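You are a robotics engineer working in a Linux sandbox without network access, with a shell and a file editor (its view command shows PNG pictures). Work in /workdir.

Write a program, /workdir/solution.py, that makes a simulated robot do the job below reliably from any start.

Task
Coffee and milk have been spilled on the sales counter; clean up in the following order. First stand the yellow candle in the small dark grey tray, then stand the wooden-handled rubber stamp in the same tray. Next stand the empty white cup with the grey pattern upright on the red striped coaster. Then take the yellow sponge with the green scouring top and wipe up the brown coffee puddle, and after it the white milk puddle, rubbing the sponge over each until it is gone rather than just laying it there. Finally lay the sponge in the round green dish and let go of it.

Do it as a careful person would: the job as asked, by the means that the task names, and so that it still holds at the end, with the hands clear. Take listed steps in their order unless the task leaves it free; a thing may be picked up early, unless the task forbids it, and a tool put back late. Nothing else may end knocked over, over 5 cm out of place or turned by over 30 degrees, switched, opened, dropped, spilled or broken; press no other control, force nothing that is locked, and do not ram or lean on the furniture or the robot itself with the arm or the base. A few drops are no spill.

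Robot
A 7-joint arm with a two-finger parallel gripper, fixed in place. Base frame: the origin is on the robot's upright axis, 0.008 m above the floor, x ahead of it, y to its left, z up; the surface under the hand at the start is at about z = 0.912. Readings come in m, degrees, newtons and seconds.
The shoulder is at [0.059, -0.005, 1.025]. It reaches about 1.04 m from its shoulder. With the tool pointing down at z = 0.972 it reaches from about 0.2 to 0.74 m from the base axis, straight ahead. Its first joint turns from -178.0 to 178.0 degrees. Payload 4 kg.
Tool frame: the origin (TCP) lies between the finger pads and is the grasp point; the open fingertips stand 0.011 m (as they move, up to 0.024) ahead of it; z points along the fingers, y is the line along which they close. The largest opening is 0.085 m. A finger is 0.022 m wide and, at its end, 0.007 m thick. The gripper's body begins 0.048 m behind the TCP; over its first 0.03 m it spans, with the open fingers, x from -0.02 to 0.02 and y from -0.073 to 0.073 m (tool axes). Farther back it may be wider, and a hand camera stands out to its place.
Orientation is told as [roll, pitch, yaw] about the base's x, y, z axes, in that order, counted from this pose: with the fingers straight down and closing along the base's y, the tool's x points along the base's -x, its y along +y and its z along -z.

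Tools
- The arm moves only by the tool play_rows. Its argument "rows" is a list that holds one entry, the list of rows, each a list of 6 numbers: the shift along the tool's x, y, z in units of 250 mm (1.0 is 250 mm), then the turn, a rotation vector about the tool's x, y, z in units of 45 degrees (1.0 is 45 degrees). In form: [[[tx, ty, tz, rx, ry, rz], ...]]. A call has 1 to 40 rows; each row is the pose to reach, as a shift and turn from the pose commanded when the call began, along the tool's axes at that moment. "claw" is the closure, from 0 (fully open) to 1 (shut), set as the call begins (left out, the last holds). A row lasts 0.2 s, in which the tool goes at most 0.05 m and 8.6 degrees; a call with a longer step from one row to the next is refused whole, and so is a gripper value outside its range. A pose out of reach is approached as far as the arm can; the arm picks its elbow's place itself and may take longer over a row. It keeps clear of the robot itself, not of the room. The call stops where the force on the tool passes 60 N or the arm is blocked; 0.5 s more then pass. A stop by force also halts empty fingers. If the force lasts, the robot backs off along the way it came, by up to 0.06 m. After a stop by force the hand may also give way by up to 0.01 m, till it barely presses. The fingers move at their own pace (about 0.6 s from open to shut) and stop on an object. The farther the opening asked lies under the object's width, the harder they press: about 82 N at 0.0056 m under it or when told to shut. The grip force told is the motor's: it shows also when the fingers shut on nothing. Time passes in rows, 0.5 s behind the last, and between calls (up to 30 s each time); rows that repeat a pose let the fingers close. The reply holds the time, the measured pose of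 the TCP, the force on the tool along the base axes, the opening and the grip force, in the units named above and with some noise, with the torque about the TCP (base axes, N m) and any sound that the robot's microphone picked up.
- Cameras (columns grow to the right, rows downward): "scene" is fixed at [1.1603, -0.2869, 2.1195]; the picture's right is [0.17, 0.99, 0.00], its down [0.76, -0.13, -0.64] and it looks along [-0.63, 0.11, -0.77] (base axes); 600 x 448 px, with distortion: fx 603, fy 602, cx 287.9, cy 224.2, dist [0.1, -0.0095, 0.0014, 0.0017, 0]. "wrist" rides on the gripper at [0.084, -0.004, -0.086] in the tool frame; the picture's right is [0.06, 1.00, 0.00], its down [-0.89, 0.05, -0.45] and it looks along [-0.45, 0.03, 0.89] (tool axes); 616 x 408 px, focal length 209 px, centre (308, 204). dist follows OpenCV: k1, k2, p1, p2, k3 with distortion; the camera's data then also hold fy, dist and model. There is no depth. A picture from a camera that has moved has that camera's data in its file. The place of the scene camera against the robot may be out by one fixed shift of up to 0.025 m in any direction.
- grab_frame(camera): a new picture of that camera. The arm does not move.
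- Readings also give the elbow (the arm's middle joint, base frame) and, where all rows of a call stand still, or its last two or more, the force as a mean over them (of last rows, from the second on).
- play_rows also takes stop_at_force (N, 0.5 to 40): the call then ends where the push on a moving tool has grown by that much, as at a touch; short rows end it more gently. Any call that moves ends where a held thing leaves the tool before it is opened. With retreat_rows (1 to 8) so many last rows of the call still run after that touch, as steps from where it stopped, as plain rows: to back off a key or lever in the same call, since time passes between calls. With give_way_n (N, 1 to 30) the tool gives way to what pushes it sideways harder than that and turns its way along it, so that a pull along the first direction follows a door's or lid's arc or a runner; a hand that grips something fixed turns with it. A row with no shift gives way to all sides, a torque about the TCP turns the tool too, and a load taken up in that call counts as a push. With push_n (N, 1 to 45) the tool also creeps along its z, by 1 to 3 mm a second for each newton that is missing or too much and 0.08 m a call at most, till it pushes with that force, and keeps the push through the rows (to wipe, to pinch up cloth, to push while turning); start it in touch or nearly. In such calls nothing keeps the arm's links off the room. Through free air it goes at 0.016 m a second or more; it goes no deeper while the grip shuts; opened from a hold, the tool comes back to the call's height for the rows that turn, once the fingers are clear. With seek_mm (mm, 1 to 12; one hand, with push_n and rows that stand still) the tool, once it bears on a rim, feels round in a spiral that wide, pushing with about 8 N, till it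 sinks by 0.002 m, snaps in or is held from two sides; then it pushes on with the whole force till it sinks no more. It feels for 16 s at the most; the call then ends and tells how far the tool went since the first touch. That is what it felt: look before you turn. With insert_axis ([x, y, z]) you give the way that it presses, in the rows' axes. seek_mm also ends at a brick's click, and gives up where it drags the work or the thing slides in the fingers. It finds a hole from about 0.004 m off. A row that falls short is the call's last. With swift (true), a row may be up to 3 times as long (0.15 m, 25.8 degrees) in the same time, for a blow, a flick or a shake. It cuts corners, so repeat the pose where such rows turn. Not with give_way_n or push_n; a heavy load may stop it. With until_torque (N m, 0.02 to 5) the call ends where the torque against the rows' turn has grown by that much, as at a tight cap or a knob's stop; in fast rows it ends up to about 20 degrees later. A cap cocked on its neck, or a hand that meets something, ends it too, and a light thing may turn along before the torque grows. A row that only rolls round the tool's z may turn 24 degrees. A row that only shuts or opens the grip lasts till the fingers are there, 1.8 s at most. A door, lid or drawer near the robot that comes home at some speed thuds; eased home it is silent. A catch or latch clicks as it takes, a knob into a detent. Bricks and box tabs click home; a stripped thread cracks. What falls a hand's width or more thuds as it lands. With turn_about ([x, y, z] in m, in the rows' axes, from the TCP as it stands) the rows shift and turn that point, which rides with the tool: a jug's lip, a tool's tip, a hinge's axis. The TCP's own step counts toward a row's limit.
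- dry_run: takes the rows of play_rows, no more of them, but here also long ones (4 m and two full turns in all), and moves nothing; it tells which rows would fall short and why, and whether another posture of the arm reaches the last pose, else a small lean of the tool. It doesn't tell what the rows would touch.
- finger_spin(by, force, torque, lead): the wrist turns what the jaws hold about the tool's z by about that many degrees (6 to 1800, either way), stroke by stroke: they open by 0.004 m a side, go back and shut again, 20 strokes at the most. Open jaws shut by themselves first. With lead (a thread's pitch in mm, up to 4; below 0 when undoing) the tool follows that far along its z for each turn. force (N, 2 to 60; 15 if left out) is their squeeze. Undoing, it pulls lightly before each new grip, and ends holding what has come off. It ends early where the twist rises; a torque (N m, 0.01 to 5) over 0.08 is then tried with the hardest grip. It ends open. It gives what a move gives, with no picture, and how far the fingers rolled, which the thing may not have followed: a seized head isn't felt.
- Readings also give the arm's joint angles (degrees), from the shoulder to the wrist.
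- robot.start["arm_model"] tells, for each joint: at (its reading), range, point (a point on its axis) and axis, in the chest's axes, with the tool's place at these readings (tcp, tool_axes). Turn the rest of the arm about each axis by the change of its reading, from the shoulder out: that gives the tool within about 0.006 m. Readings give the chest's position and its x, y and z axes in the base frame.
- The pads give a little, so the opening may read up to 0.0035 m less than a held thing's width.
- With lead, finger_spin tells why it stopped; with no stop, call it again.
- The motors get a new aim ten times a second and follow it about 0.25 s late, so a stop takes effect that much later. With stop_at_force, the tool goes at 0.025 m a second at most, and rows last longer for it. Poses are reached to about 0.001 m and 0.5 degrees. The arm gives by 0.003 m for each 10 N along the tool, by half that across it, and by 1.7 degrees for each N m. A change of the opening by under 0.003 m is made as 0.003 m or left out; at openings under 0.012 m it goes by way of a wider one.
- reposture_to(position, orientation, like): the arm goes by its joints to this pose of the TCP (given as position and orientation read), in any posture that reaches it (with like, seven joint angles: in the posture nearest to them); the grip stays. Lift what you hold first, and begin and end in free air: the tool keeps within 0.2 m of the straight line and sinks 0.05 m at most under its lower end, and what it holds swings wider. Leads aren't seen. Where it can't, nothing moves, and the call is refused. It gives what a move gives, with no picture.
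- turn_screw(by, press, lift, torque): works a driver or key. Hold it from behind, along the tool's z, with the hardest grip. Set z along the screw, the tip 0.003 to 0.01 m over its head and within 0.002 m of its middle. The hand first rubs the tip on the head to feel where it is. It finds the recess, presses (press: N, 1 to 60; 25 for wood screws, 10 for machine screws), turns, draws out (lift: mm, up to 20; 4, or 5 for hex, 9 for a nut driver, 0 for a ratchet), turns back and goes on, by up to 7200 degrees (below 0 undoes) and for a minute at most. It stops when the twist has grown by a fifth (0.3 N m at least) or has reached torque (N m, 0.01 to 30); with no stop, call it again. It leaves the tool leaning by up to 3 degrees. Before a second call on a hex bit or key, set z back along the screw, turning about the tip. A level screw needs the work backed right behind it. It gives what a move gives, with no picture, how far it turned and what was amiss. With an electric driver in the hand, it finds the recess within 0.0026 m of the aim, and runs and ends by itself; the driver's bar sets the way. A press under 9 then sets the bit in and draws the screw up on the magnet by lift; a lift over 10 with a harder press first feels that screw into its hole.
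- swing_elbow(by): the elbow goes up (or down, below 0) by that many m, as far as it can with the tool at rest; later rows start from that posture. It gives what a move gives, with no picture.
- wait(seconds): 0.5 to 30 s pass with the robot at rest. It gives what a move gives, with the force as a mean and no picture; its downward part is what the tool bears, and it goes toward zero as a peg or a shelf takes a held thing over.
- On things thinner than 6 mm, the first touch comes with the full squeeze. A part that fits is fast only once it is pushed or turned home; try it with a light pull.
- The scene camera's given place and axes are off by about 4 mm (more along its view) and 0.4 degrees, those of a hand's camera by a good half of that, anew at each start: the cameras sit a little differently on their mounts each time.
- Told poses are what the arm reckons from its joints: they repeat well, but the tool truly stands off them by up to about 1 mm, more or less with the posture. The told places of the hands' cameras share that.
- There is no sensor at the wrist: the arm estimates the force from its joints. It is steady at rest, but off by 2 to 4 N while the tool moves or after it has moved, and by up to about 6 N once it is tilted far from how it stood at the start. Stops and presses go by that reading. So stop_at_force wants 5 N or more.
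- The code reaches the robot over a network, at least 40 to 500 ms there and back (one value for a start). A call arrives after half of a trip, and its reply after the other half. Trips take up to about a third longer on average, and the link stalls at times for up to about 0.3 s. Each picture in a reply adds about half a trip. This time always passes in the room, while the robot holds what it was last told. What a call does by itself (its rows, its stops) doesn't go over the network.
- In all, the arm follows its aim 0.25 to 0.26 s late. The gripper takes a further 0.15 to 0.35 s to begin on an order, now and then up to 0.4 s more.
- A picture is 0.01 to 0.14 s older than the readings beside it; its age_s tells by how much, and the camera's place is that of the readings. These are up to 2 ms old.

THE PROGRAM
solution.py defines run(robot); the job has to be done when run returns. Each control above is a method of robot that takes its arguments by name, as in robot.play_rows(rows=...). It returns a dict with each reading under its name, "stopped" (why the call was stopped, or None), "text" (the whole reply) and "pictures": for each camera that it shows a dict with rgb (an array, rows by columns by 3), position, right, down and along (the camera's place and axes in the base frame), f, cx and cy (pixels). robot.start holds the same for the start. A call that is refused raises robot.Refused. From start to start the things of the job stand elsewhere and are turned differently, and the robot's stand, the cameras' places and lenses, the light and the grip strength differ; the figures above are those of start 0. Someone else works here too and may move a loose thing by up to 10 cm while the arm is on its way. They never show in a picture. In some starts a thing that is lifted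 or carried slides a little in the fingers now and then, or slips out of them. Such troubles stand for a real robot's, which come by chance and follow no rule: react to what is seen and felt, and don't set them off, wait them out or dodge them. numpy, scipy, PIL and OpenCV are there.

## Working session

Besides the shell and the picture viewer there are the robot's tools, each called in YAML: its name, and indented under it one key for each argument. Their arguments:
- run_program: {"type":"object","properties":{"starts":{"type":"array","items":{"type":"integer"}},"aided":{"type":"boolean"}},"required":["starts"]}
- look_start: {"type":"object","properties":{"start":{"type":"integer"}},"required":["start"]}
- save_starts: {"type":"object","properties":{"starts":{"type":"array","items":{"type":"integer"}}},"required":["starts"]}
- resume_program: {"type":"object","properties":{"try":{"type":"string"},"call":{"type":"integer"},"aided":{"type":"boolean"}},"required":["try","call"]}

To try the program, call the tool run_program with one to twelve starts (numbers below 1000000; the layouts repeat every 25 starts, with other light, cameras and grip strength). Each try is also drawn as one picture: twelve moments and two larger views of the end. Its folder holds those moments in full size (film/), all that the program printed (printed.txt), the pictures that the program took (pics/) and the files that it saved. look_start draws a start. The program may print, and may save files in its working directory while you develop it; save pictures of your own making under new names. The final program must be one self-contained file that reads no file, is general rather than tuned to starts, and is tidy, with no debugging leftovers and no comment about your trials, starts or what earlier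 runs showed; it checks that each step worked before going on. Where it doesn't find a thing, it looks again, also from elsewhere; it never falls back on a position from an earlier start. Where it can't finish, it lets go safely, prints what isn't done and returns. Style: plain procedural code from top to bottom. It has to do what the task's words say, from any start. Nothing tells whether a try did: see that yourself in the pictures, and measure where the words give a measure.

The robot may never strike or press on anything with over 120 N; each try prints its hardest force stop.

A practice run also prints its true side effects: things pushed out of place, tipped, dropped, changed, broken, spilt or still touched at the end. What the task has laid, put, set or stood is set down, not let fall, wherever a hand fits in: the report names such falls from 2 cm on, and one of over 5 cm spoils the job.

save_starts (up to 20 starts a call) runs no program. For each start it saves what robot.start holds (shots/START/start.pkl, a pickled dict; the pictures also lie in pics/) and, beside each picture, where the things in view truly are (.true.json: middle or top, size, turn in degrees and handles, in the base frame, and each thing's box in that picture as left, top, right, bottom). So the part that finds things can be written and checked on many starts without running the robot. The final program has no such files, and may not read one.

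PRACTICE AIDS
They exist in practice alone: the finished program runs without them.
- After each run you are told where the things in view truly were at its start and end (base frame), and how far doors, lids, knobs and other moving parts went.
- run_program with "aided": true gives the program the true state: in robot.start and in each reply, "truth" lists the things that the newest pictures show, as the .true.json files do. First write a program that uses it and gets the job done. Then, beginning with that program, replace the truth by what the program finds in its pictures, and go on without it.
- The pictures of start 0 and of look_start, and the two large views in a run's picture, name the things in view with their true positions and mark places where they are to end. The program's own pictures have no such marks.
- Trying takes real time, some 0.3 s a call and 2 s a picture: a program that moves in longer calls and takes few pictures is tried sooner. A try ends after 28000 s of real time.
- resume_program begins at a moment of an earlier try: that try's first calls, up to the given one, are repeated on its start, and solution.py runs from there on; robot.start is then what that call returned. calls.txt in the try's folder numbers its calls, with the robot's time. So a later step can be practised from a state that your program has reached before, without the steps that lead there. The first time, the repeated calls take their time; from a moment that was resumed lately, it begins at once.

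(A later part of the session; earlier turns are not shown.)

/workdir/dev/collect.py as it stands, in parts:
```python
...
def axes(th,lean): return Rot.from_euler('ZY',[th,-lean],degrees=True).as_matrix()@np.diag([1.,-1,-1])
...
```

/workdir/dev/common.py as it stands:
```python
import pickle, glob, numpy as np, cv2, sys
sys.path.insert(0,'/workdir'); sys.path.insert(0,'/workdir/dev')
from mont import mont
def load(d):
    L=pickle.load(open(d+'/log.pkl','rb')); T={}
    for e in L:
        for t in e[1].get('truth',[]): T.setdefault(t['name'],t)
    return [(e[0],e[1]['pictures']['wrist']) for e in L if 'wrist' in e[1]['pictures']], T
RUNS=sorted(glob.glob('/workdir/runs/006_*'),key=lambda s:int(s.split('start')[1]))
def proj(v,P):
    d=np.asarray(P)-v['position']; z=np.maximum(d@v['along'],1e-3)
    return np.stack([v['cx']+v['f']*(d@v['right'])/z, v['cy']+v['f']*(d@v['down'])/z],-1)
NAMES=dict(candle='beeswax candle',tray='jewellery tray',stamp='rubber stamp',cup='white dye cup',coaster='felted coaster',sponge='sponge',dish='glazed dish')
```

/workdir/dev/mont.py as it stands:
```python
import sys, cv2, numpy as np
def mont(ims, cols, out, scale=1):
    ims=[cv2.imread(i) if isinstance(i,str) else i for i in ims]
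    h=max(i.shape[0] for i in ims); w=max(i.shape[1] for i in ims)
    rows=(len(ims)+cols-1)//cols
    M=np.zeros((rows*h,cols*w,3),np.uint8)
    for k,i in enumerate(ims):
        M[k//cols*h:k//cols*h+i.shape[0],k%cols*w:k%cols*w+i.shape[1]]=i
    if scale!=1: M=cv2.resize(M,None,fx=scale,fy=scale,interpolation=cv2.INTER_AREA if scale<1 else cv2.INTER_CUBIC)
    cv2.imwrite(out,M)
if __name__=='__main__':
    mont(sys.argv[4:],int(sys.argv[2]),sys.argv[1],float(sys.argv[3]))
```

View /workdir/dev/a.png

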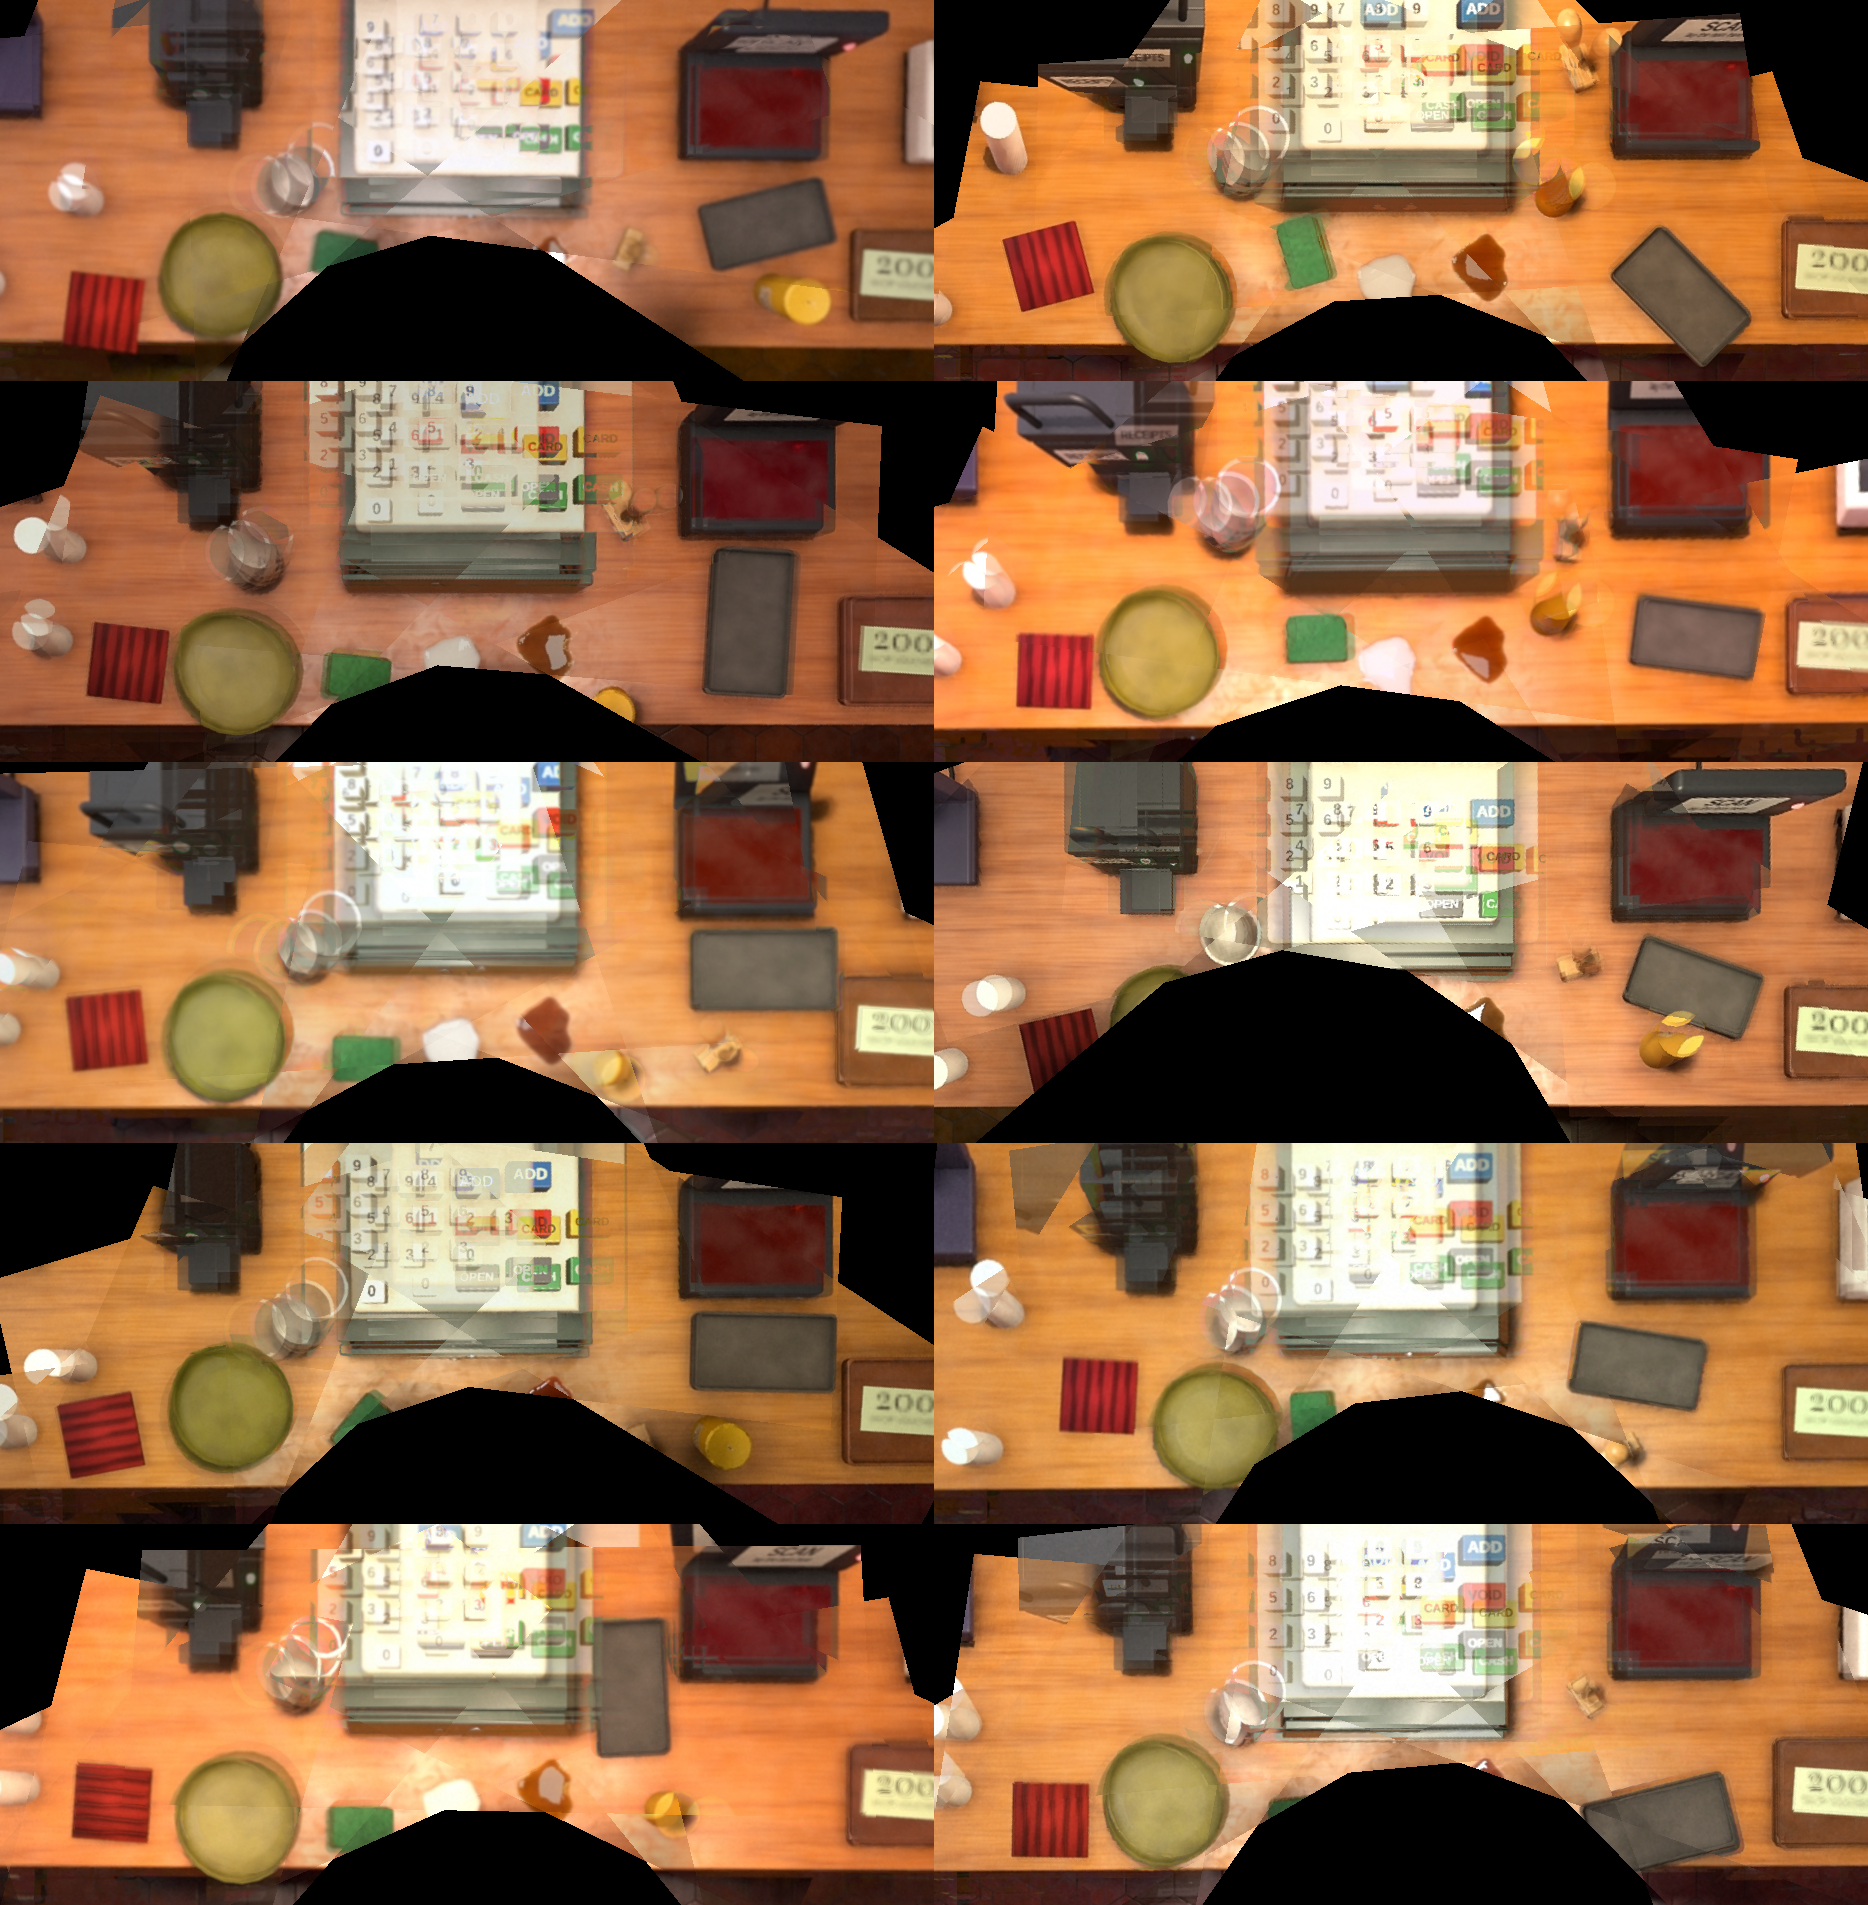

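```bash
cd /workdir; cat > dev/t2.py <<'E'
from common import *
ims=[]
# side elevation of things from most oblique close views
for nm in ('stamp','cup'):
  for d in RUNS[:10:2]:
    V,T=load(d); z=T['glazed dish']['foot_top_z'][0]
    c=np.array(T[NAMES[nm]]['centre']); best=None
    for tag,v in V:
        q=proj(v,c); e=v['position']-c
        if 50<q[0]<566 and 40<q[1]<200:
            s=np.hypot(*e[:2])/np.linalg.norm(e)**2.5
            if best is None or s>best[0]: best=(s,v,e)
    _,v,e=best; t=np.array([-e[1],e[0],0]); t/=np.linalg.norm(t)
    u,w=np.meshgrid(np.arange(-.05,.05,.0004),np.arange(.12,-.03,-.0004))
    P=c+u[...,None]*t; P[...,2]=z+w
    q=proj(v,P).astype(np.float32)
    im=cv2.remap(v['rgb'],q[...,0]-.5,q[...,1]-.5,cv2.INTER_CUBIC)[...,::-1].copy()
    im[::25,::5]=(255,0,0); im[::5,::25]=(255,0,0); im[300,:]=(0,255,0)
    ims.append(im)
mont(ims,5,'dev/a.png')
for nm,h,off in (('candle',.09,.015),('tray',.004,.03),('coaster',.006,.03),('sponge',.032,.015),('dish',.008,.05),('cup',.075,.02),('stamp',.066,.006),('wood',0,0)):
    A=[]
    for d in RUNS:
        V,T=load(d); z=T['glazed dish']['foot_top_z'][0]
        for tag,v in V:
            hsv=cv2.cvtColor(cv2.GaussianBlur(v['rgb'],(0,0),1).astype(np.float32)/255,cv2.COLOR_RGB2HSV); hsv[...,0]=(hsv[...,0]+90)%360-90
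            m=(hsv[...,0]>8)&(hsv[...,0]<42)&(hsv[...,1]>.4)&(hsv[...,2]>.45)
            if m.mean()<.05: continue
            wd=np.median(hsv[m],0)
            if nm=='wood': A.append([*wd,0,0,0]); continue
            c=np.array(T[NAMES[nm]]['centre']); c[2]=z+h
            q=proj(v,c+np.c_[np.random.uniform(-off,off,(40,2)),np.zeros(40)]).astype(int)
            if q.min()<0 or q[:,0].max()>615 or q[:,1].max()>225: continue
            a=np.median(hsv[q[:,1],q[:,0]],0); A.append([*a,a[0]-wd[0],a[1]/wd[1],a[2]/wd[2]])
    print(nm,len(A)); print(np.percentile(A,[0,5,50,95,100],axis=0).T.round(2).tolist())
E
python3 dev/t2.py
```

```text
candle 40
[[34.63, 36.01, 45.18, 60.0, 65.52], [0.22, 0.42, 0.61, 0.87, 0.98], [0.31, 0.53, 0.99, 1.0, 1.0], [6.94, 9.39, 19.86, 32.39, 36.95], [0.33, 0.56, 0.98, 1.35, 1.54], [0.39, 0.64, 1.12, 1.3, 1.37]]
tray 62
[[16.3, 17.15, 33.14, 39.66, 47.43], [0.23, 0.23, 0.28, 0.39, 0.54], [0.32, 0.33, 0.44, 0.52, 0.88], [-9.77, -8.7, 4.52, 11.98, 22.32], [0.34, 0.35, 0.42, 0.51, 0.87], [0.4, 0.46, 0.51, 0.6, 1.11]]
coaster 71
[[-1.5, -1.34, 3.55, 6.25, 6.42], [0.74, 0.75, 0.78, 0.82, 0.83], [0.39, 0.47, 0.59, 0.73, 0.77], [-30.86, -30.43, -22.68, -16.59, -16.13], [1.04, 1.06, 1.21, 1.31, 1.32], [0.59, 0.65, 0.72, 0.8, 0.85]]
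sponge 34
[[103.64, 104.1, 115.23, 129.21, 136.8], [0.36, 0.39, 0.46, 0.51, 0.52], [0.15, 0.18, 0.48, 0.62, 0.67], [76.12, 78.52, 89.42, 107.84, 114.45], [0.54, 0.59, 0.69, 0.81, 0.86], [0.18, 0.22, 0.56, 0.71, 0.73]]
dish 53
[[38.51, 41.12, 45.86, 53.03, 53.48], [0.4, 0.42, 0.55, 0.65, 0.66], [0.5, 0.54, 0.65, 0.82, 0.88], [10.91, 12.79, 19.89, 25.26, 26.17], [0.59, 0.66, 0.84, 0.99, 1.05], [0.66, 0.71, 0.77, 0.88, 0.93]]
cup 60
[[15.54, 16.16, 32.28, 39.62, 40.02], [0.18, 0.2, 0.26, 0.33, 0.35], [0.32, 0.38, 0.71, 0.95, 1.0], [-12.55, -10.0, 7.36, 14.56, 15.84], [0.28, 0.31, 0.39, 0.48, 0.5], [0.4, 0.55, 0.82, 1.04, 1.11]]
stamp 51
[[25.77, 26.78, 33.09, 43.9, 46.06], [0.38, 0.41, 0.51, 0.62, 0.65], [0.34, 0.59, 0.97, 1.0, 1.0], [-0.04, 1.58, 8.41, 18.34, 19.15], [0.58, 0.61, 0.76, 0.9, 0.98], [0.45, 0.77, 1.15, 1.3, 1.32]]
wood 190
[[19.52, 20.0, 26.76, 30.11, 30.42], [0.58, 0.6, 0.66, 0.77, 0.79], [0.51, 0.67, 0.82, 0.99, 1.0], [0.0, 0.0, 0.0, 0.0, 0.0], [0.0, 0.0, 0.0, 0.0, 0.0], [0.0, 0.0, 0.0, 0.0, 0.0]]
```

View /workdir/dev/a.png

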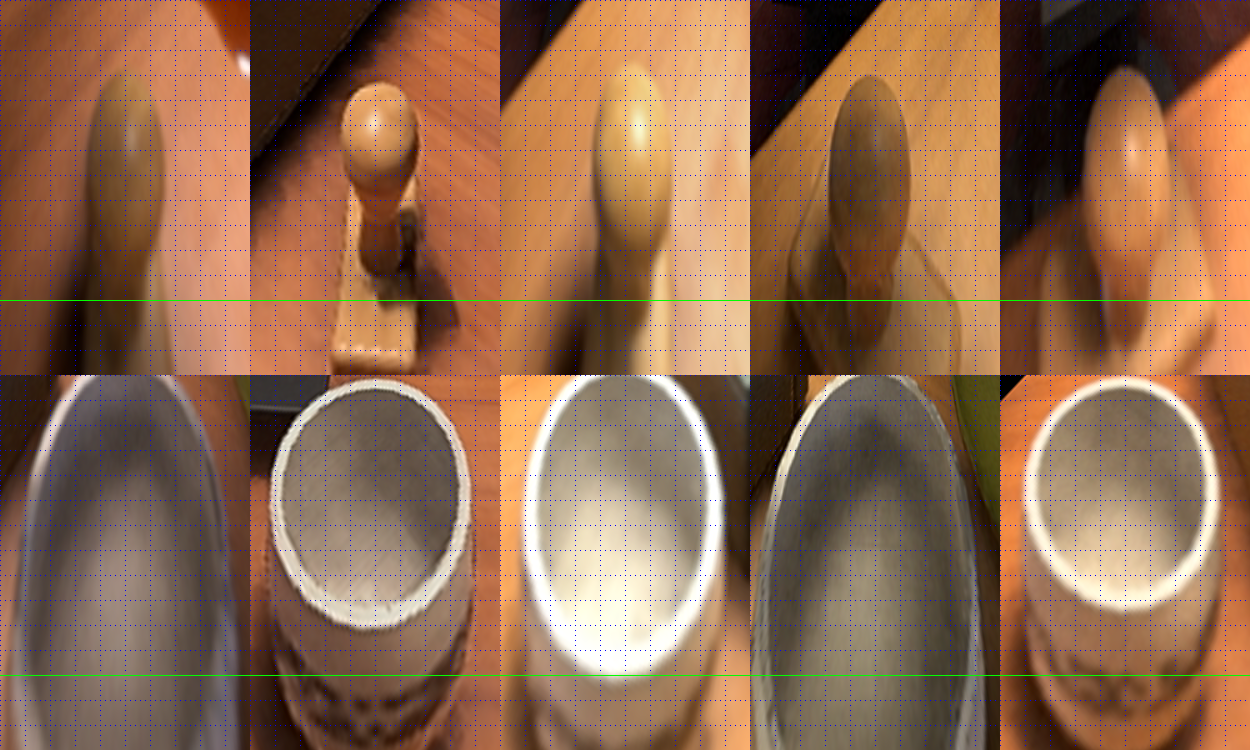

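```bash
cd /workdir; cat > dev/vis.py <<'E'
import itertools
import cv2
import numpy as np
from scipy.spatial.transform import Rotation

# Outlines are (height above what the thing stands on, length, width); a width of None means a circle.
OUTLINES = {
    "candle": [(0.089, 0.056, None)],
    "stamp": [(0.063, 0.031, None), (0.018, 0.062, 0.032)],
    "cup": [(0.075, 0.078, None), (0.075, 0.069, None)],
    "sponge": [(0.032, 0.090, 0.060)],
    "tray": [(0.016, 0.200, 0.110)],
    "coaster": [(0.006, 0.110, 0.110)],
    "dish": [(0.030, 0.182, None)],
}
# Ranges of hue (degrees from the wood's), saturation and brightness (both as a share of the wood's).
COLOURS = {
    "wood": ((-9, 9), (0.5, 1.4), (0.55, 2)),
    "candle": ((8, 48), (0.45, 2), (0.35, 2)),
    "stamp": ((-2, 24), (0.5, 1.15), (0.3, 2)),
    "cup": ((-180, 180), (0, 0.62), (0.25, 2)),
    "sponge": ((50, 150), (0.4, 2), (0.05, 1.1)),
    "tray": ((-40, 40), (0, 0.66), (0.15, 0.75)),
    "coaster": ((-45, -11), (0.85, 2), (0.15, 1.2)),
    "dish": ((8, 45), (0.5, 1.5), (0.2, 1.05)),
}

def project(view, points):
    d = np.asarray(points, np.float32) - view["position"].astype(np.float32)
    x, y, z = np.moveaxis(d @ view["axes"].astype(np.float32), -1, 0)
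    z = np.maximum(z, 1e-3)
    return np.stack([view["cx"] - 0.5 + view["f"] * x / z, view["cy"] - 0.5 + view["f"] * y / z], -1).astype(np.float32)

def hand_parts(opening):
    """Convex parts of the gripper, each by two rectangular sections (half x, inner y, outer y, z) in tool axes."""
    y = opening / 2
    tip = 0.024 - 0.013 * (opening / 0.085) ** 2.5
    pad = ((0.013, y - 0.001, y + 0.010, tip + 0.001), (0.014, y - 0.001, y + 0.018, tip - 0.040))
    link = ((0.020, y - 0.002, y + 0.024, tip - 0.038), (0.021, y / 2, 0.062 + y / 4, tip - 0.072))
    knuckle = ((0.021, y / 2, 0.062 + y / 4, tip - 0.072), (0.021, 0.0, 0.07, -0.085))
    palm = ((0.031, 0.0, 0.04, -0.068), (0.038, 0.0, 0.04, -0.085))
    return [np.array([(sx * x, side * v, z) for x, a, b, z in part for sx in (-1, 1) for v in (a, b)])
            for part in (pad, link, knuckle, palm) for side in (-1, 1)]

def make_view(picture, hidden):
    rgb = cv2.GaussianBlur(picture["rgb"].astype(np.float32) / 255, (0, 0), 0.7)
    view = {k: picture[k] for k in ("f", "cx", "cy")}
    view["position"] = np.array(picture["position"])
    view["axes"] = np.array([picture["right"], picture["down"], picture["along"]]).T
    seen = np.ones(rgb.shape[:2], np.uint8)
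    for corners in hidden:
        cv2.fillConvexPoly(seen, cv2.convexHull(project(view, corners).clip(-5000, 5000).astype(np.int32)), 0)
    view["seen"] = cv2.erode(seen, np.ones((11, 11))).astype(np.float32)
    h, s, v = cv2.split(cv2.cvtColor(rgb, cv2.COLOR_RGB2HSV))
    wood = (h > 10) & (h < 36) & (s > 0.45) & (seen > 0)
    wood &= v > 0.7 * np.percentile(v[wood], 97)
    view["tone"] = np.dstack([(h - np.median(h[wood]) + 180) % 360 - 180, s / np.median(s[wood]), v / np.median(v[wood])])
    view["log"] = np.log(rgb + 0.12)
    return view

def coloured(view, name):
    low, high = np.array(COLOURS[name], float).T
    return (cv2.inRange(view["tone"], low, high) > 0).astype(np.float32)

def grid(middle, span, cell):
    steps = np.arange(-round(span / cell), round(span / cell) + 1) * cell
    return np.dstack(np.meshgrid(middle[0] + steps, middle[1] + steps)).astype(np.float32)

def from_above(view, xy, z, *images):
    where = project(view, np.dstack([xy, np.full(xy.shape[:2], z, np.float32)])).clip(-9, 2000)
    return [cv2.remap(image, where, None, cv2.INTER_LINEAR) for image in (view["seen"],) + images]

def counter_height(views):
    xy = grid((0.4, 0), 0.7, 0.004)
    best = []
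    def agreement(z):
        total = squares = count = 0
        for view in views:
            seen, log, wood = from_above(view, xy, z, view["log"][..., 1].copy(), coloured(view, "wood"))
            use = cv2.erode(seen, np.ones((7, 7))) * (cv2.blur(wood, (9, 9)) > 0.4)
            detail = np.tanh((log - cv2.GaussianBlur(log, (0, 0), 2)) / 0.02) * use
            total, squares, count = total + detail, squares + detail ** 2, count + use
        return (total ** 2 - squares).sum() / (squares * (count - 1)).sum()
    z = max(np.arange(0.87, 0.97, 0.004), key=agreement)
    return max(z + np.arange(-0.003, 0.0031, 0.001), key=agreement)

def edges_and_colour(views, name, xy, z, cell):
    edges = np.zeros(xy.shape, np.float32)
    colour, weight = np.zeros((2,) + xy.shape[:2], np.float32)
    for view in views:
        seen, log, fits = from_above(view, xy, z, view["log"], coloured(view, name))
        if not seen.any():
            continue
        above = view["position"][2] - z
        w = cv2.erode(seen, np.ones((5, 5))) / (1 + ((xy - view["position"][:2].astype(np.float32)) ** 2).sum(-1) / above ** 2) ** 2
        w = w.astype(np.float32)
        coarse = max(1.0, above / view["f"] / cell)
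        log = cv2.GaussianBlur(log, (0, 0), 0.7)
        gx, gy = cv2.Sobel(log, -1, 1, 0, scale=coarse / 8), cv2.Sobel(log, -1, 0, 1, scale=coarse / 8)
        xx, yy, both = (gx * gx).sum(-1), (gy * gy).sum(-1), (gx * gy).sum(-1)
        edges += np.dstack([xx - yy, 2 * both]) * (w / (cv2.dilate(xx + yy, np.ones((3, 3))) + 0.03 ** 2))[..., None]
        colour += fits * w
        weight += w
    return edges / (weight[..., None] + 0.01), colour / (weight + 0.01), weight / (weight + 0.01)

def template(length, width, yaw, cell):
    xy = grid((0, 0), np.hypot(length, width or 0) / 2 + 3 * cell, cell)
    if width is None:
        distance, normal = np.linalg.norm(xy, axis=-1) - length / 2, np.arctan2(xy[..., 1], xy[..., 0])
    else:
        c, s = np.cos(np.radians(yaw)), np.sin(np.radians(yaw))
        a, b = np.abs(xy @ (c, s)) - length / 2, np.abs(xy @ (-s, c)) - width / 2
        distance, normal = np.maximum(a, b), np.radians(yaw + 90 * (b > a))
    line = np.exp(-0.5 * (distance / (0.7 * cell)) ** 2)
    line /= line.sum()
    inside = (distance < 0) / (distance < 0).sum()
    return [k.astype(np.float32) for k in (line * np.cos(2 * normal), line * np.sin(2 * normal), line, inside)]

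def match(views, name, floor, middle, span, cell, yaws, scales):
    xy = grid(middle, span + OUTLINES[name][-1][1] * 0.75, cell)
    layers = [edges_and_colour(views, name, xy, floor + height, cell) for height, _, _ in OUTLINES[name]]
    allowed = np.abs(xy - middle).max(-1) <= span
    spread = lambda image, kernel: cv2.filter2D(image, -1, kernel, borderType=cv2.BORDER_CONSTANT)
    best = {"score": -1}
    for yaw, scale in itertools.product(yaws if OUTLINES[name][-1][2] else [0], scales):
        outline, colour = [], []
        for (_, length, width), (edges, fits, seen) in zip(OUTLINES[name], layers):
            kc, ks, line, inside = template(length * scale, width and width * scale, yaw, cell)
            outline.append((spread(edges[..., 0], kc) + spread(edges[..., 1], ks)) / np.maximum(spread(seen, line), 0.7))
            colour.append(spread(fits, inside) / np.maximum(spread(seen, inside), 0.6))
        score = np.prod(np.maximum(outline, 0), 0) ** (1 / len(outline)) * np.minimum(np.mean(colour, 0) / 0.8, 1) * allowed
        at = np.unravel_index(score.argmax(), score.shape)
        if score[at] > best["score"]:
            best = {"score": float(score[at]), "xy": xy[at].astype(float), "yaw": float(yaw), "scale": float(scale), 'map':best.get('map',0), 'grid':xy}
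        best['map']=np.maximum(best['map'],score)
    return best

def find(views, name, floor, middle=(0.35, 0.0), span=0.8):
    cell = 0.004 if OUTLINES[name][0][1] > 0.08 else 0.0025
    rough = match(views, name, floor, np.array(middle), span, cell, range(0, 180, 6 if name == "tray" else 10), (0.93, 1, 1.07) if name == "tray" else (1,))
    fine = match(views, name, floor, rough["xy"], 0.008, cell / 2, rough["yaw"] + np.arange(-6, 7, 1.5), rough["scale"] + np.arange(-0.06, 0.061, 0.02))
    fine['rough']=rough
    return fine
E
cat >> dev/common.py <<'E'
from scipy.spatial.transform import Rotation
def loadv(d,vis):
    L=pickle.load(open(d+'/log.pkl','rb')); out=[]
    for tag,g,r in L:
        if 'wrist' not in g['pictures']: continue
        R=Rotation.from_euler('xyz',r['orientation'],degrees=True).as_matrix()@np.diag([-1.,1,-1])
        v=vis.make_view(g['pictures']['wrist'],[c@R.T+r['position'] for c in vis.hand_parts(r['grip_width'])]); v['rgb']=g['pictures']['wrist']['rgb']
        out.append((tag,v))
    return out, load(d)[1]
E
cat > dev/t3.py <<'E'
from common import *
import vis,time
ims=[]
for d in RUNS:
    V,T=loadv(d,vis); z0=T['glazed dish']['foot_top_z'][0]
    S=[v for t,v in V if t in('survey','start')]
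    t=time.time(); z=vis.counter_height(S); print(d[-7:],'dz',round((z-z0)*1000,1),round(time.time()-t,1))
    v=S[4]; im=v['rgb'][...,::-1].copy(); im[v['seen']==0,0]=160; ims.append(im[200:])
    for n,N in NAMES.items():
        c=np.array(T[N]['centre'][:2]); t=time.time()
        f=vis.find(S,n,z); r=f['rough']; far=np.linalg.norm(r['grid']-c,axis=-1)>0.04
        s=f"{n} {np.linalg.norm(f['xy']-c)*1000:.0f} {r['map'][~far].max():.2f}/{r['map'][far].max():.2f}"
        for tag,v in V:
            if tag.startswith(N):
                f=vis.find([v],n,z,c,0.13); r=f['rough']; far=np.linalg.norm(r['grid']-c,axis=-1)>0.04
                s+=f" [{np.linalg.norm(f['xy']-c)*1000:.0f} {r['map'][~far].max():.2f}/{r['map'][far].max():.2f}]"
        print(s.replace('0.','.'),end='; ')
    print()
mont(ims[:6],3,'dev/a.png',.7)
E
time python3 dev/t3.py
```

```text
_start0 dz -2.0 2.6
candle 3 .64/.28 [1 .65/.21] [2 .43/.05]; tray 2 .57/.31 [3 .56/.21]; stamp 757 .30/.31 [3 .26/.22] [0 .21/.19]; cup 2 .50/.23 [2 .52/.30] [1 .44/.30]; coaster 1 .50/.36 [2 .47/.20]; sponge 2 .53/.21 [2 .59/.14] [4 .48/.19]; dish 1 .50/.18 [2 .52/.23]; 
_start1 dz -2.0 2.2
candle 2 .58/.18 [2 .54/.01] [3 .15/.02]; tray 3 .46/.32 [4 .46/.28]; stamp 3 .28/.20 [5 .34/.22] [2 .29/.23]; cup 3 .50/.18 [4 .53/.33] [2 .37/.19]; coaster 4 .50/.41 [3 .51/.19]; sponge 3 .46/.11 [2 .45/.17] [4 .45/.13]; dish 1 .56/.16 [9 .56/.22]; 
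_start2 dz 3.0 1.7
candle 2 .57/.24 [1 .58/.02] [5 .53/.02]; tray 3 .55/.34 [2 .56/.40]; stamp 3 .28/.23 [3 .25/.19] [60 .22/.22]; cup 1 .49/.21 [1 .50/.22] [2 .43/.14]; coaster 1 .53/.32 [2 .58/.25]; sponge 1 .46/.25 [2 .49/.11] [4 .52/.13]; dish 1 .52/.21 [0 .51/.21]; 
_start5 dz 3.0 3.0
candle 4 .58/.16 [4 .49/.01] [2 .51/.02]; tray 6 .57/.44 [2 .52/.30]; stamp 2 .27/.23 [3 .29/.29] [2 .24/.21]; cup 2 .50/.24 [2 .52/.30] [2 .46/.14]; coaster 3 .62/.35 [2 .64/.30]; sponge 3 .47/.11 [3 .52/.14] [0 .49/.14]; dish 2 .52/.21 [2 .53/.23]; 
start13 dz 4.0 2.3
candle 3 .32/.16 [2 .48/.02] [4 .49/.07]; tray 1 .57/.43 [0 .60/.32]; stamp 2 .33/.28 [3 .31/.20] [99 .20/.31]; cup 2 .49/.26 [3 .53/.30] [3 .41/.29]; coaster 1 .59/.29 [2 .60/.24]; sponge 1 .49/.11 [2 .55/.15] [3 .53/.20]; dish 0 .51/.17 [2 .49/.26]; 
start17 dz 0.0 2.8
candle 2 .58/.31 [1 .52/.23] [1 .43/.32]; tray 3 .45/.26 [3 .49/.20]; stamp 1 .27/.26 [2 .23/.19] [0 .28/.22]; cup 2 .48/.25 [2 .49/.24] [0 .46/.09]; coaster 2 .56/.28 [3 .57/.27]; sponge 2 .50/.10 [3 .53/.13] [3 .42/.13]; dish 2 .56/.27 [3 .56/.20]; 
start18 dz -1.0 2.1
candle 2 .53/.17 [3 .59/.01] [4 .37/.07]; tray 3 .52/.33 [6 .52/.25]; stamp 1 .25/.22 [1 .22/.22] [84 .22/.24]; cup 4 .51/.18 [5 .54/.30] [4 .46/.23]; coaster 4 .46/.29 [4 .49/.23]; sponge 4 .44/.12 [4 .51/.12] [4 .50/.18]; dish 4 .55/.16 [4 .57/.23]; 
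start21 dz 2.0 1.6
candle 3 .50/.15 [2 .47/.02] [3 .41/.01]; tray 5 .53/.25 [4 .62/.32]; stamp 587 .22/.32 [0 .23/.21] [75 .20/.29]; cup 2 .49/.31 [2 .51/.28] [2 .39/.18]; coaster 3 .51/.30 [3 .52/.24]; sponge 2 .56/.16 [2 .61/.18] [2 .49/.17]; dish 3 .47/.19 [4 .50/.21]; 
start23 dz 4.0 1.5
candle 1 .54/.16 [0 .55/.18] [5 .38/.09]; tray 2 .47/.24 [3 .53/.32]; stamp 620 .27/.28 [4 .21/.18] [2 .31/.19]; cup 2 .50/.23 [3 .53/.31] [3 .39/.21]; coaster 4 .58/.30 [3 .58/.26]; sponge 2 .46/.11 [0 .56/.14] [4 .51/.14]; dish 2 .53/.19 [4 .55/.27]; 
start24 dz 2.0 1.3
candle 1 .47/.17 [1 .37/.02] [3 .20/.01]; tray 3 .51/.30 [2 .51/.28]; stamp 4 .27/.24 [3 .23/.22] [90 .18/.20]; cup 2 .49/.19 [2 .50/.30] [3 .46/.27]; coaster 3 .60/.26 [2 .62/.26]; sponge 2 .46/.25 [0 .58/.13] [3 .53/.19]; dish 2 .53/.20 [0 .54/.25]; 
real	4m23.087s
user	3m41.797s
sys	0m4.573s
```

View /workdir/dev/a.png

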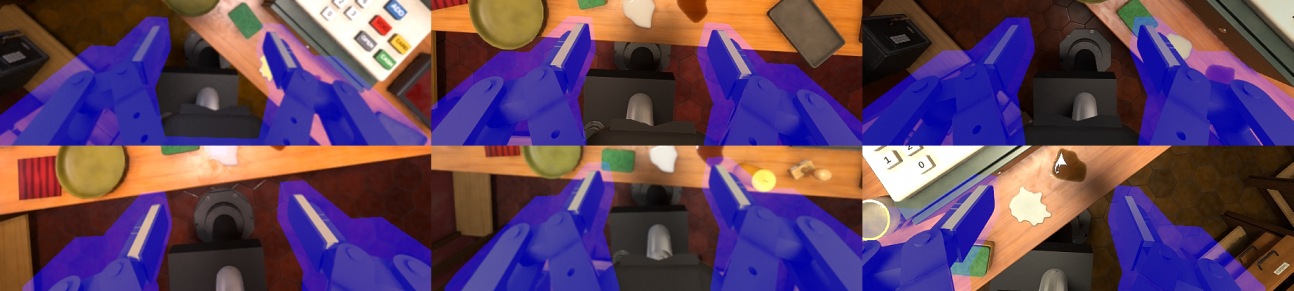

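```bash
cd /workdir; python3 - <<'E'
s=open('dev/vis.py').read()
s=s.replace("palm = ((0.031, 0.0, 0.04, -0.068), (0.038, 0.0, 0.04, -0.085))","palm = ((0.024, 0.0, 0.035, -0.047), (0.04, 0.0, 0.045, -0.075))")
a=s.index("def template(")
s=s[:a]+'''def template(length, width, yaw, cell):
    """Kernels of an outline: its line, the direction of its normal, its inside, and which stretch each cell is on."""
    xy = grid((0, 0), np.hypot(length, width or 0) / 2 + 3 * cell, cell)
    if width is None:
        distance, normal = np.linalg.norm(xy, axis=-1) - length / 2, np.arctan2(xy[..., 1], xy[..., 0])
        stretch = np.floor(normal / np.pi * 3) % 6
    else:
        c, s = np.cos(np.radians(yaw)), np.sin(np.radians(yaw))
        u, v = xy @ (c, s), xy @ (-s, c)
        a, b = np.abs(u) - length / 2, np.abs(v) - width / 2
        distance, normal = np.maximum(a, b), np.radians(yaw + 90 * (b > a))
        stretch = np.where(b > a, 2 + (v > 0), u > 0)
    return np.exp(-0.5 * (distance / (0.7 * cell)) ** 2), normal, (distance < 0) * 1.0, stretch

def spread(image, kernel):
    return cv2.filter2D(image, -1, kernel.astype(np.float32), borderType=cv2.BORDER_CONSTANT)

def match(views, name, floor, middle, span, cell, yaws, scales, strict):
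    xy = grid(middle, span + OUTLINES[name][-1][1] * 0.75, cell)
    layers = [edges_and_colour(views, name, xy, floor + height, cell) for height, _, _ in OUTLINES[name]]
    best = np.zeros(xy.shape[:2] + (3,))
    for yaw, scale in itertools.product(yaws if OUTLINES[name][-1][2] else [0], scales):
        outline, colour = [], []
        for (_, length, width), (edges, fits, seen) in zip(OUTLINES[name], layers):
            line, normal, inside, stretch = template(length * scale, width and width * scale, yaw, cell)
            for part in [line * (stretch == k) for k in np.unique(stretch)] if strict else [line]:
                part = part / part.sum()
                along = spread(edges[..., 0], part * np.cos(2 * normal)) + spread(edges[..., 1], part * np.sin(2 * normal))
                outline.append(np.log(np.clip(along + 0.2 * (1 - spread(seen, part)), FLO, CAP)))
            colour.append(spread(fits, inside) / np.maximum(spread(seen, inside), 0.5 * inside.sum()))
        score = np.exp(np.mean(outline, 0)) * np.minimum(np.mean(colour, 0) / 0.8, 1)
        better = score > best[..., 0]
        best[better, 1:], best[better, 0] = (yaw, scale), score[better]
    best[np.abs(xy - middle).max(-1) > span] = 0
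    return xy, best

def find(views, name, floor, middle=(0.35, 0.0), span=0.8):
    cell = 0.004 if OUTLINES[name][0][1] > 0.08 else 0.0025
    xy, rough = match(views, name, floor, np.array(middle), span, cell, range(0, 180, 6 if name == "tray" else 10), (0.93, 1, 1.07) if name == "tray" else (1,), False)
    found, top = [], rough[..., 0].max()
    while len(found) < 12 and rough[..., 0].max() > 0.55 * top:
        at = np.unravel_index(rough[..., 0].argmax(), xy.shape[:2])
        _, yaw, scale = rough[at]
        near, fine = match(views, name, floor, xy[at], 2 * cell, cell / 2, yaw + np.arange(-6, 7, 2), scale + np.arange(-0.06, 0.061, 0.03), True)
        peak = np.unravel_index(fine[..., 0].argmax(), near.shape[:2])
        found.append(dict(zip(("score", "yaw", "scale"), fine[peak]), xy=near[peak].astype(float)))
        rough[np.linalg.norm(xy - xy[at], axis=-1) < 0.025] = 0
    return found
FLO,CAP=0.02,0.5
'''
open('dev/vis.py','w').write(s)
E
cat > dev/t4.py <<'E'
from common import *
import vis,time
D=[loadv(d,vis) for d in RUNS]; DZ=[-2,-2,3,3,4,0,-1,2,4,2]
def ev(o):
    vis.OUTLINES['stamp']=o; A=[]
    for (V,T),dz in zip(D,DZ):
        z=T['glazed dish']['foot_top_z'][0]+dz/1000; t=T['rubber stamp']
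        A.append([vis.match(S,'stamp',z,np.array(t['centre'][:2]),.006,.00125,[t['yaw']],[1],True)[1][...,0].max() for S in ([v for g,v in V if g=='survey'],[v for g,v in V if g=='rubber stamp'],[v for g,v in V if g=='rubber stamp close'])])
    print(o,np.mean(A,0).round(3),np.min(A,0).round(3))
for h in (.057,.06,.063):
    for d in (.029,.031,.033): ev([(h,d,None)])
for h in (.006,.010,.014,.018,.022):
    for d in (0,-.002): ev([(h,.062+d,.032+d)])
E
python3 dev/t4.py
```

```text
[(0.057, 0.029, None)] [0.335 0.384 0.309] [0.159 0.256 0.223]
[(0.057, 0.031, None)] [0.313 0.373 0.369] [0.171 0.256 0.259]
[(0.057, 0.033, None)] [0.279 0.318 0.364] [0.162 0.216 0.297]
[(0.06, 0.029, None)] [0.368 0.391 0.324] [0.218 0.256 0.245]
[(0.06, 0.031, None)] [0.349 0.37  0.372] [0.211 0.26  0.252]
[(0.06, 0.033, None)] [0.306 0.309 0.351] [0.214 0.21  0.306]
[(0.063, 0.029, None)] [0.397 0.387 0.337] [0.236 0.269 0.25 ]
[(0.063, 0.031, None)] [0.37  0.359 0.371] [0.239 0.261 0.271]
[(0.063, 0.033, None)] [0.318 0.301 0.327] [0.244 0.205 0.288]
[(0.006, 0.062, 0.032)] [0.241 0.279 0.22 ] [0.138 0.203 0.162]
[(0.006, 0.06, 0.03)] [0.239 0.309 0.23 ] [0.117 0.176 0.139]
[(0.01, 0.062, 0.032)] [0.26  0.262 0.21 ] [0.19  0.212 0.139]
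[(0.01, 0.06, 0.03)] [0.264 0.312 0.229] [0.146 0.203 0.147]
[(0.014, 0.062, 0.032)] [0.278 0.252 0.193] [0.208 0.204 0.14 ]
[(0.014, 0.06, 0.03)] [0.309 0.296 0.227] [0.224 0.21  0.169]
[(0.018, 0.062, 0.032)] [0.271 0.239 0.184] [0.199 0.174 0.134]
[(0.018, 0.06, 0.03)] [0.299 0.285 0.217] [0.223 0.21  0.155]
[(0.022, 0.062, 0.032)] [0.232 0.233 0.174] [0.164 0.162 0.137]
[(0.022, 0.06, 0.03)] [0.251 0.27  0.201] [0.171 0.208 0.149]
```

```bash
cd /workdir; sed -i 's/"stamp": \[(0.063, 0.031, None), (0.018, 0.062, 0.032)\]/"stamp": [(0.063, 0.030, None), (0.015, 0.061, 0.030)]/' dev/vis.py; cat > dev/t3.py <<'E'
from common import *
import vis,time
ims=[]
def crop(v,xy,z):
    q=vis.project(v,[*xy,z+.03]); k=int(.06*v['f']/abs((np.array([*xy,z+.03])-v['position'])@v['axes'][:,2]))
    return cv2.resize(cv2.getRectSubPix(v['rgb'],(2*k,2*k),tuple(map(float,q)))[...,::-1],(110,110),interpolation=cv2.INTER_CUBIC)
def rep(F,c,S,z):
    g=[f for f in F if np.linalg.norm(f['xy']-c)<.012]; b=[f for f in F if np.linalg.norm(f['xy']-c)>=.012]
    g=max(g,key=lambda f:f['score'],default=dict(score=0,xy=c)); b=max(b,key=lambda f:f['score'],default=dict(score=0,xy=c))
    for f in (g,b): ims.append(crop(min(S,key=lambda v:np.linalg.norm(v['position'][:2]-f['xy'])),f['xy'],z))
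    return f" [{np.linalg.norm(g['xy']-c)*1000:.0f} {g['score']:.2f}/{b['score']:.2f}]"
for d,dz in zip(RUNS,[-2,-2,3,3,4,0,-1,2,4,2]):
    V,T=loadv(d,vis); z=T['glazed dish']['foot_top_z'][0]+dz/1000
    S=[v for t,v in V if t in('survey','start')]
    for n in sys.argv[1:]:
        N=NAMES[n]; c=np.array(T[N]['centre'][:2])
        s=n+rep(vis.find(S,n,z),c,S,z)
        for tag,v in V:
            if tag.startswith(N): s+=rep(vis.find([v],n,z,c,0.13),c,[v],z)
        print(s.replace('0.','.'),end='; ')
    print()
mont(ims,12,'dev/a.png')
E
python3 dev/t3.py stamp
```

```text
stamp [2 .40/.25] [4 .28/.13] [1 .24/.17]; 
stamp [10 .29/.18] [5 .37/.15] [2 .40/.14]; 
stamp [3 .38/.17] [3 .35/.17] [2 .27/.16]; 
stamp [1 .33/.15] [4 .32/.21] [3 .34/.20]; 
stamp [2 .42/.25] [3 .34/.00] [3 .25/.14]; 
stamp [2 .34/.25] [0 .31/.15] [0 .34/.14]; 
stamp [1 .30/.17] [2 .34/.14] [3 .23/.21]; 
stamp [1 .32/.21] [2 .30/.15] [3 .24/.16]; 
stamp [1 .30/.25] [4 .38/.13] [2 .31/.15]; 
stamp [4 .37/.24] [2 .36/.15] [1 .26/.15]; 
```

View /workdir/dev/a.png

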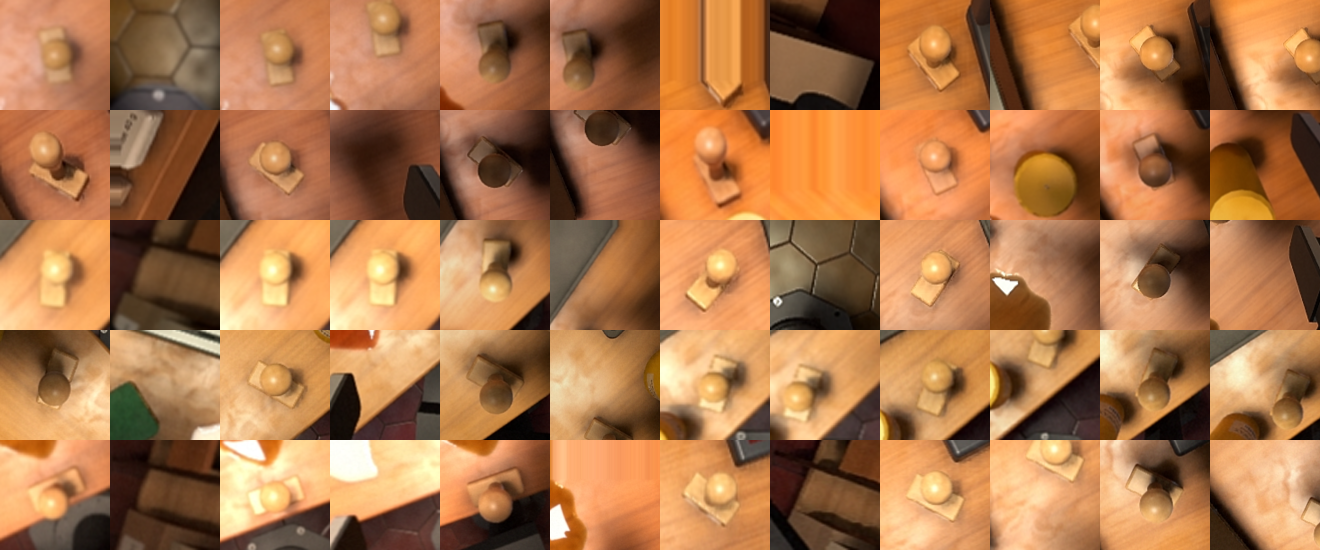

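```bash
cd /workdir; cat >> dev/vis.py <<'E'

MAP_CELL=0.005
MAP=grid((0.35,0.0),0.9,MAP_CELL)
def disc(radius, cell=MAP_CELL):
    return cv2.getStructuringElement(cv2.MORPH_ELLIPSE, (2 * round(radius / cell) + 1,) * 2)

def carve(views, floor):
    heights = np.arange(0, 0.3, 0.01)
    free = np.zeros((len(heights),) + MAP.shape[:2], bool)
    for view in views:
        wood = cv2.morphologyEx(coloured(view, "wood") * view["seen"], cv2.MORPH_OPEN, np.ones((4, 4)))
        for k, height in enumerate(heights):
            free[k] |= from_above(view, MAP, floor + height, wood)[1] > 0.9
    bare = cv2.morphologyEx(free[0].astype(np.uint8), cv2.MORPH_OPEN, disc(0.01))
    _, labels, stats, _ = cv2.connectedComponentsWithStats(cv2.morphologyEx(bare, cv2.MORPH_CLOSE, disc(0.02)))
    top = (labels == 1 + stats[1:, cv2.CC_STAT_AREA].argmax()).astype(np.uint8)
    top = cv2.fillConvexPoly(top, cv2.convexHull(cv2.findNonZero(top)), 1)
    clear = free[:-3] & free[1:-2] & free[2:-1] & free[3:]
    clear[-1] = True
    return top, heights[clear.argmax(0)].astype(np.float32)
E
cat > dev/t5.py <<'E'
from common import *
import vis,time
ims=[]
for d,dz in list(zip(RUNS,[-2,-2,3,3,4,0,-1,2,4,2]))[:8]:
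    V,T=loadv(d,vis); z=T['glazed dish']['foot_top_z'][0]+dz/1000
    S=[v for t,v in V if 'close' not in t]
    top,H=vis.carve(S,z)
    im=cv2.applyColorMap((H/0.26*255).astype(np.uint8),cv2.COLORMAP_JET)
    cv2.drawContours(im,cv2.findContours(top,0,1)[0],-1,(255,255,255)); ims.append(im[::-1,40:330])
mont(ims,4,'dev/a.png',1.2)
E
time python3 dev/t5.py
```

```text
real	0m12.040s
user	0m13.747s
sys	0m1.219s
```

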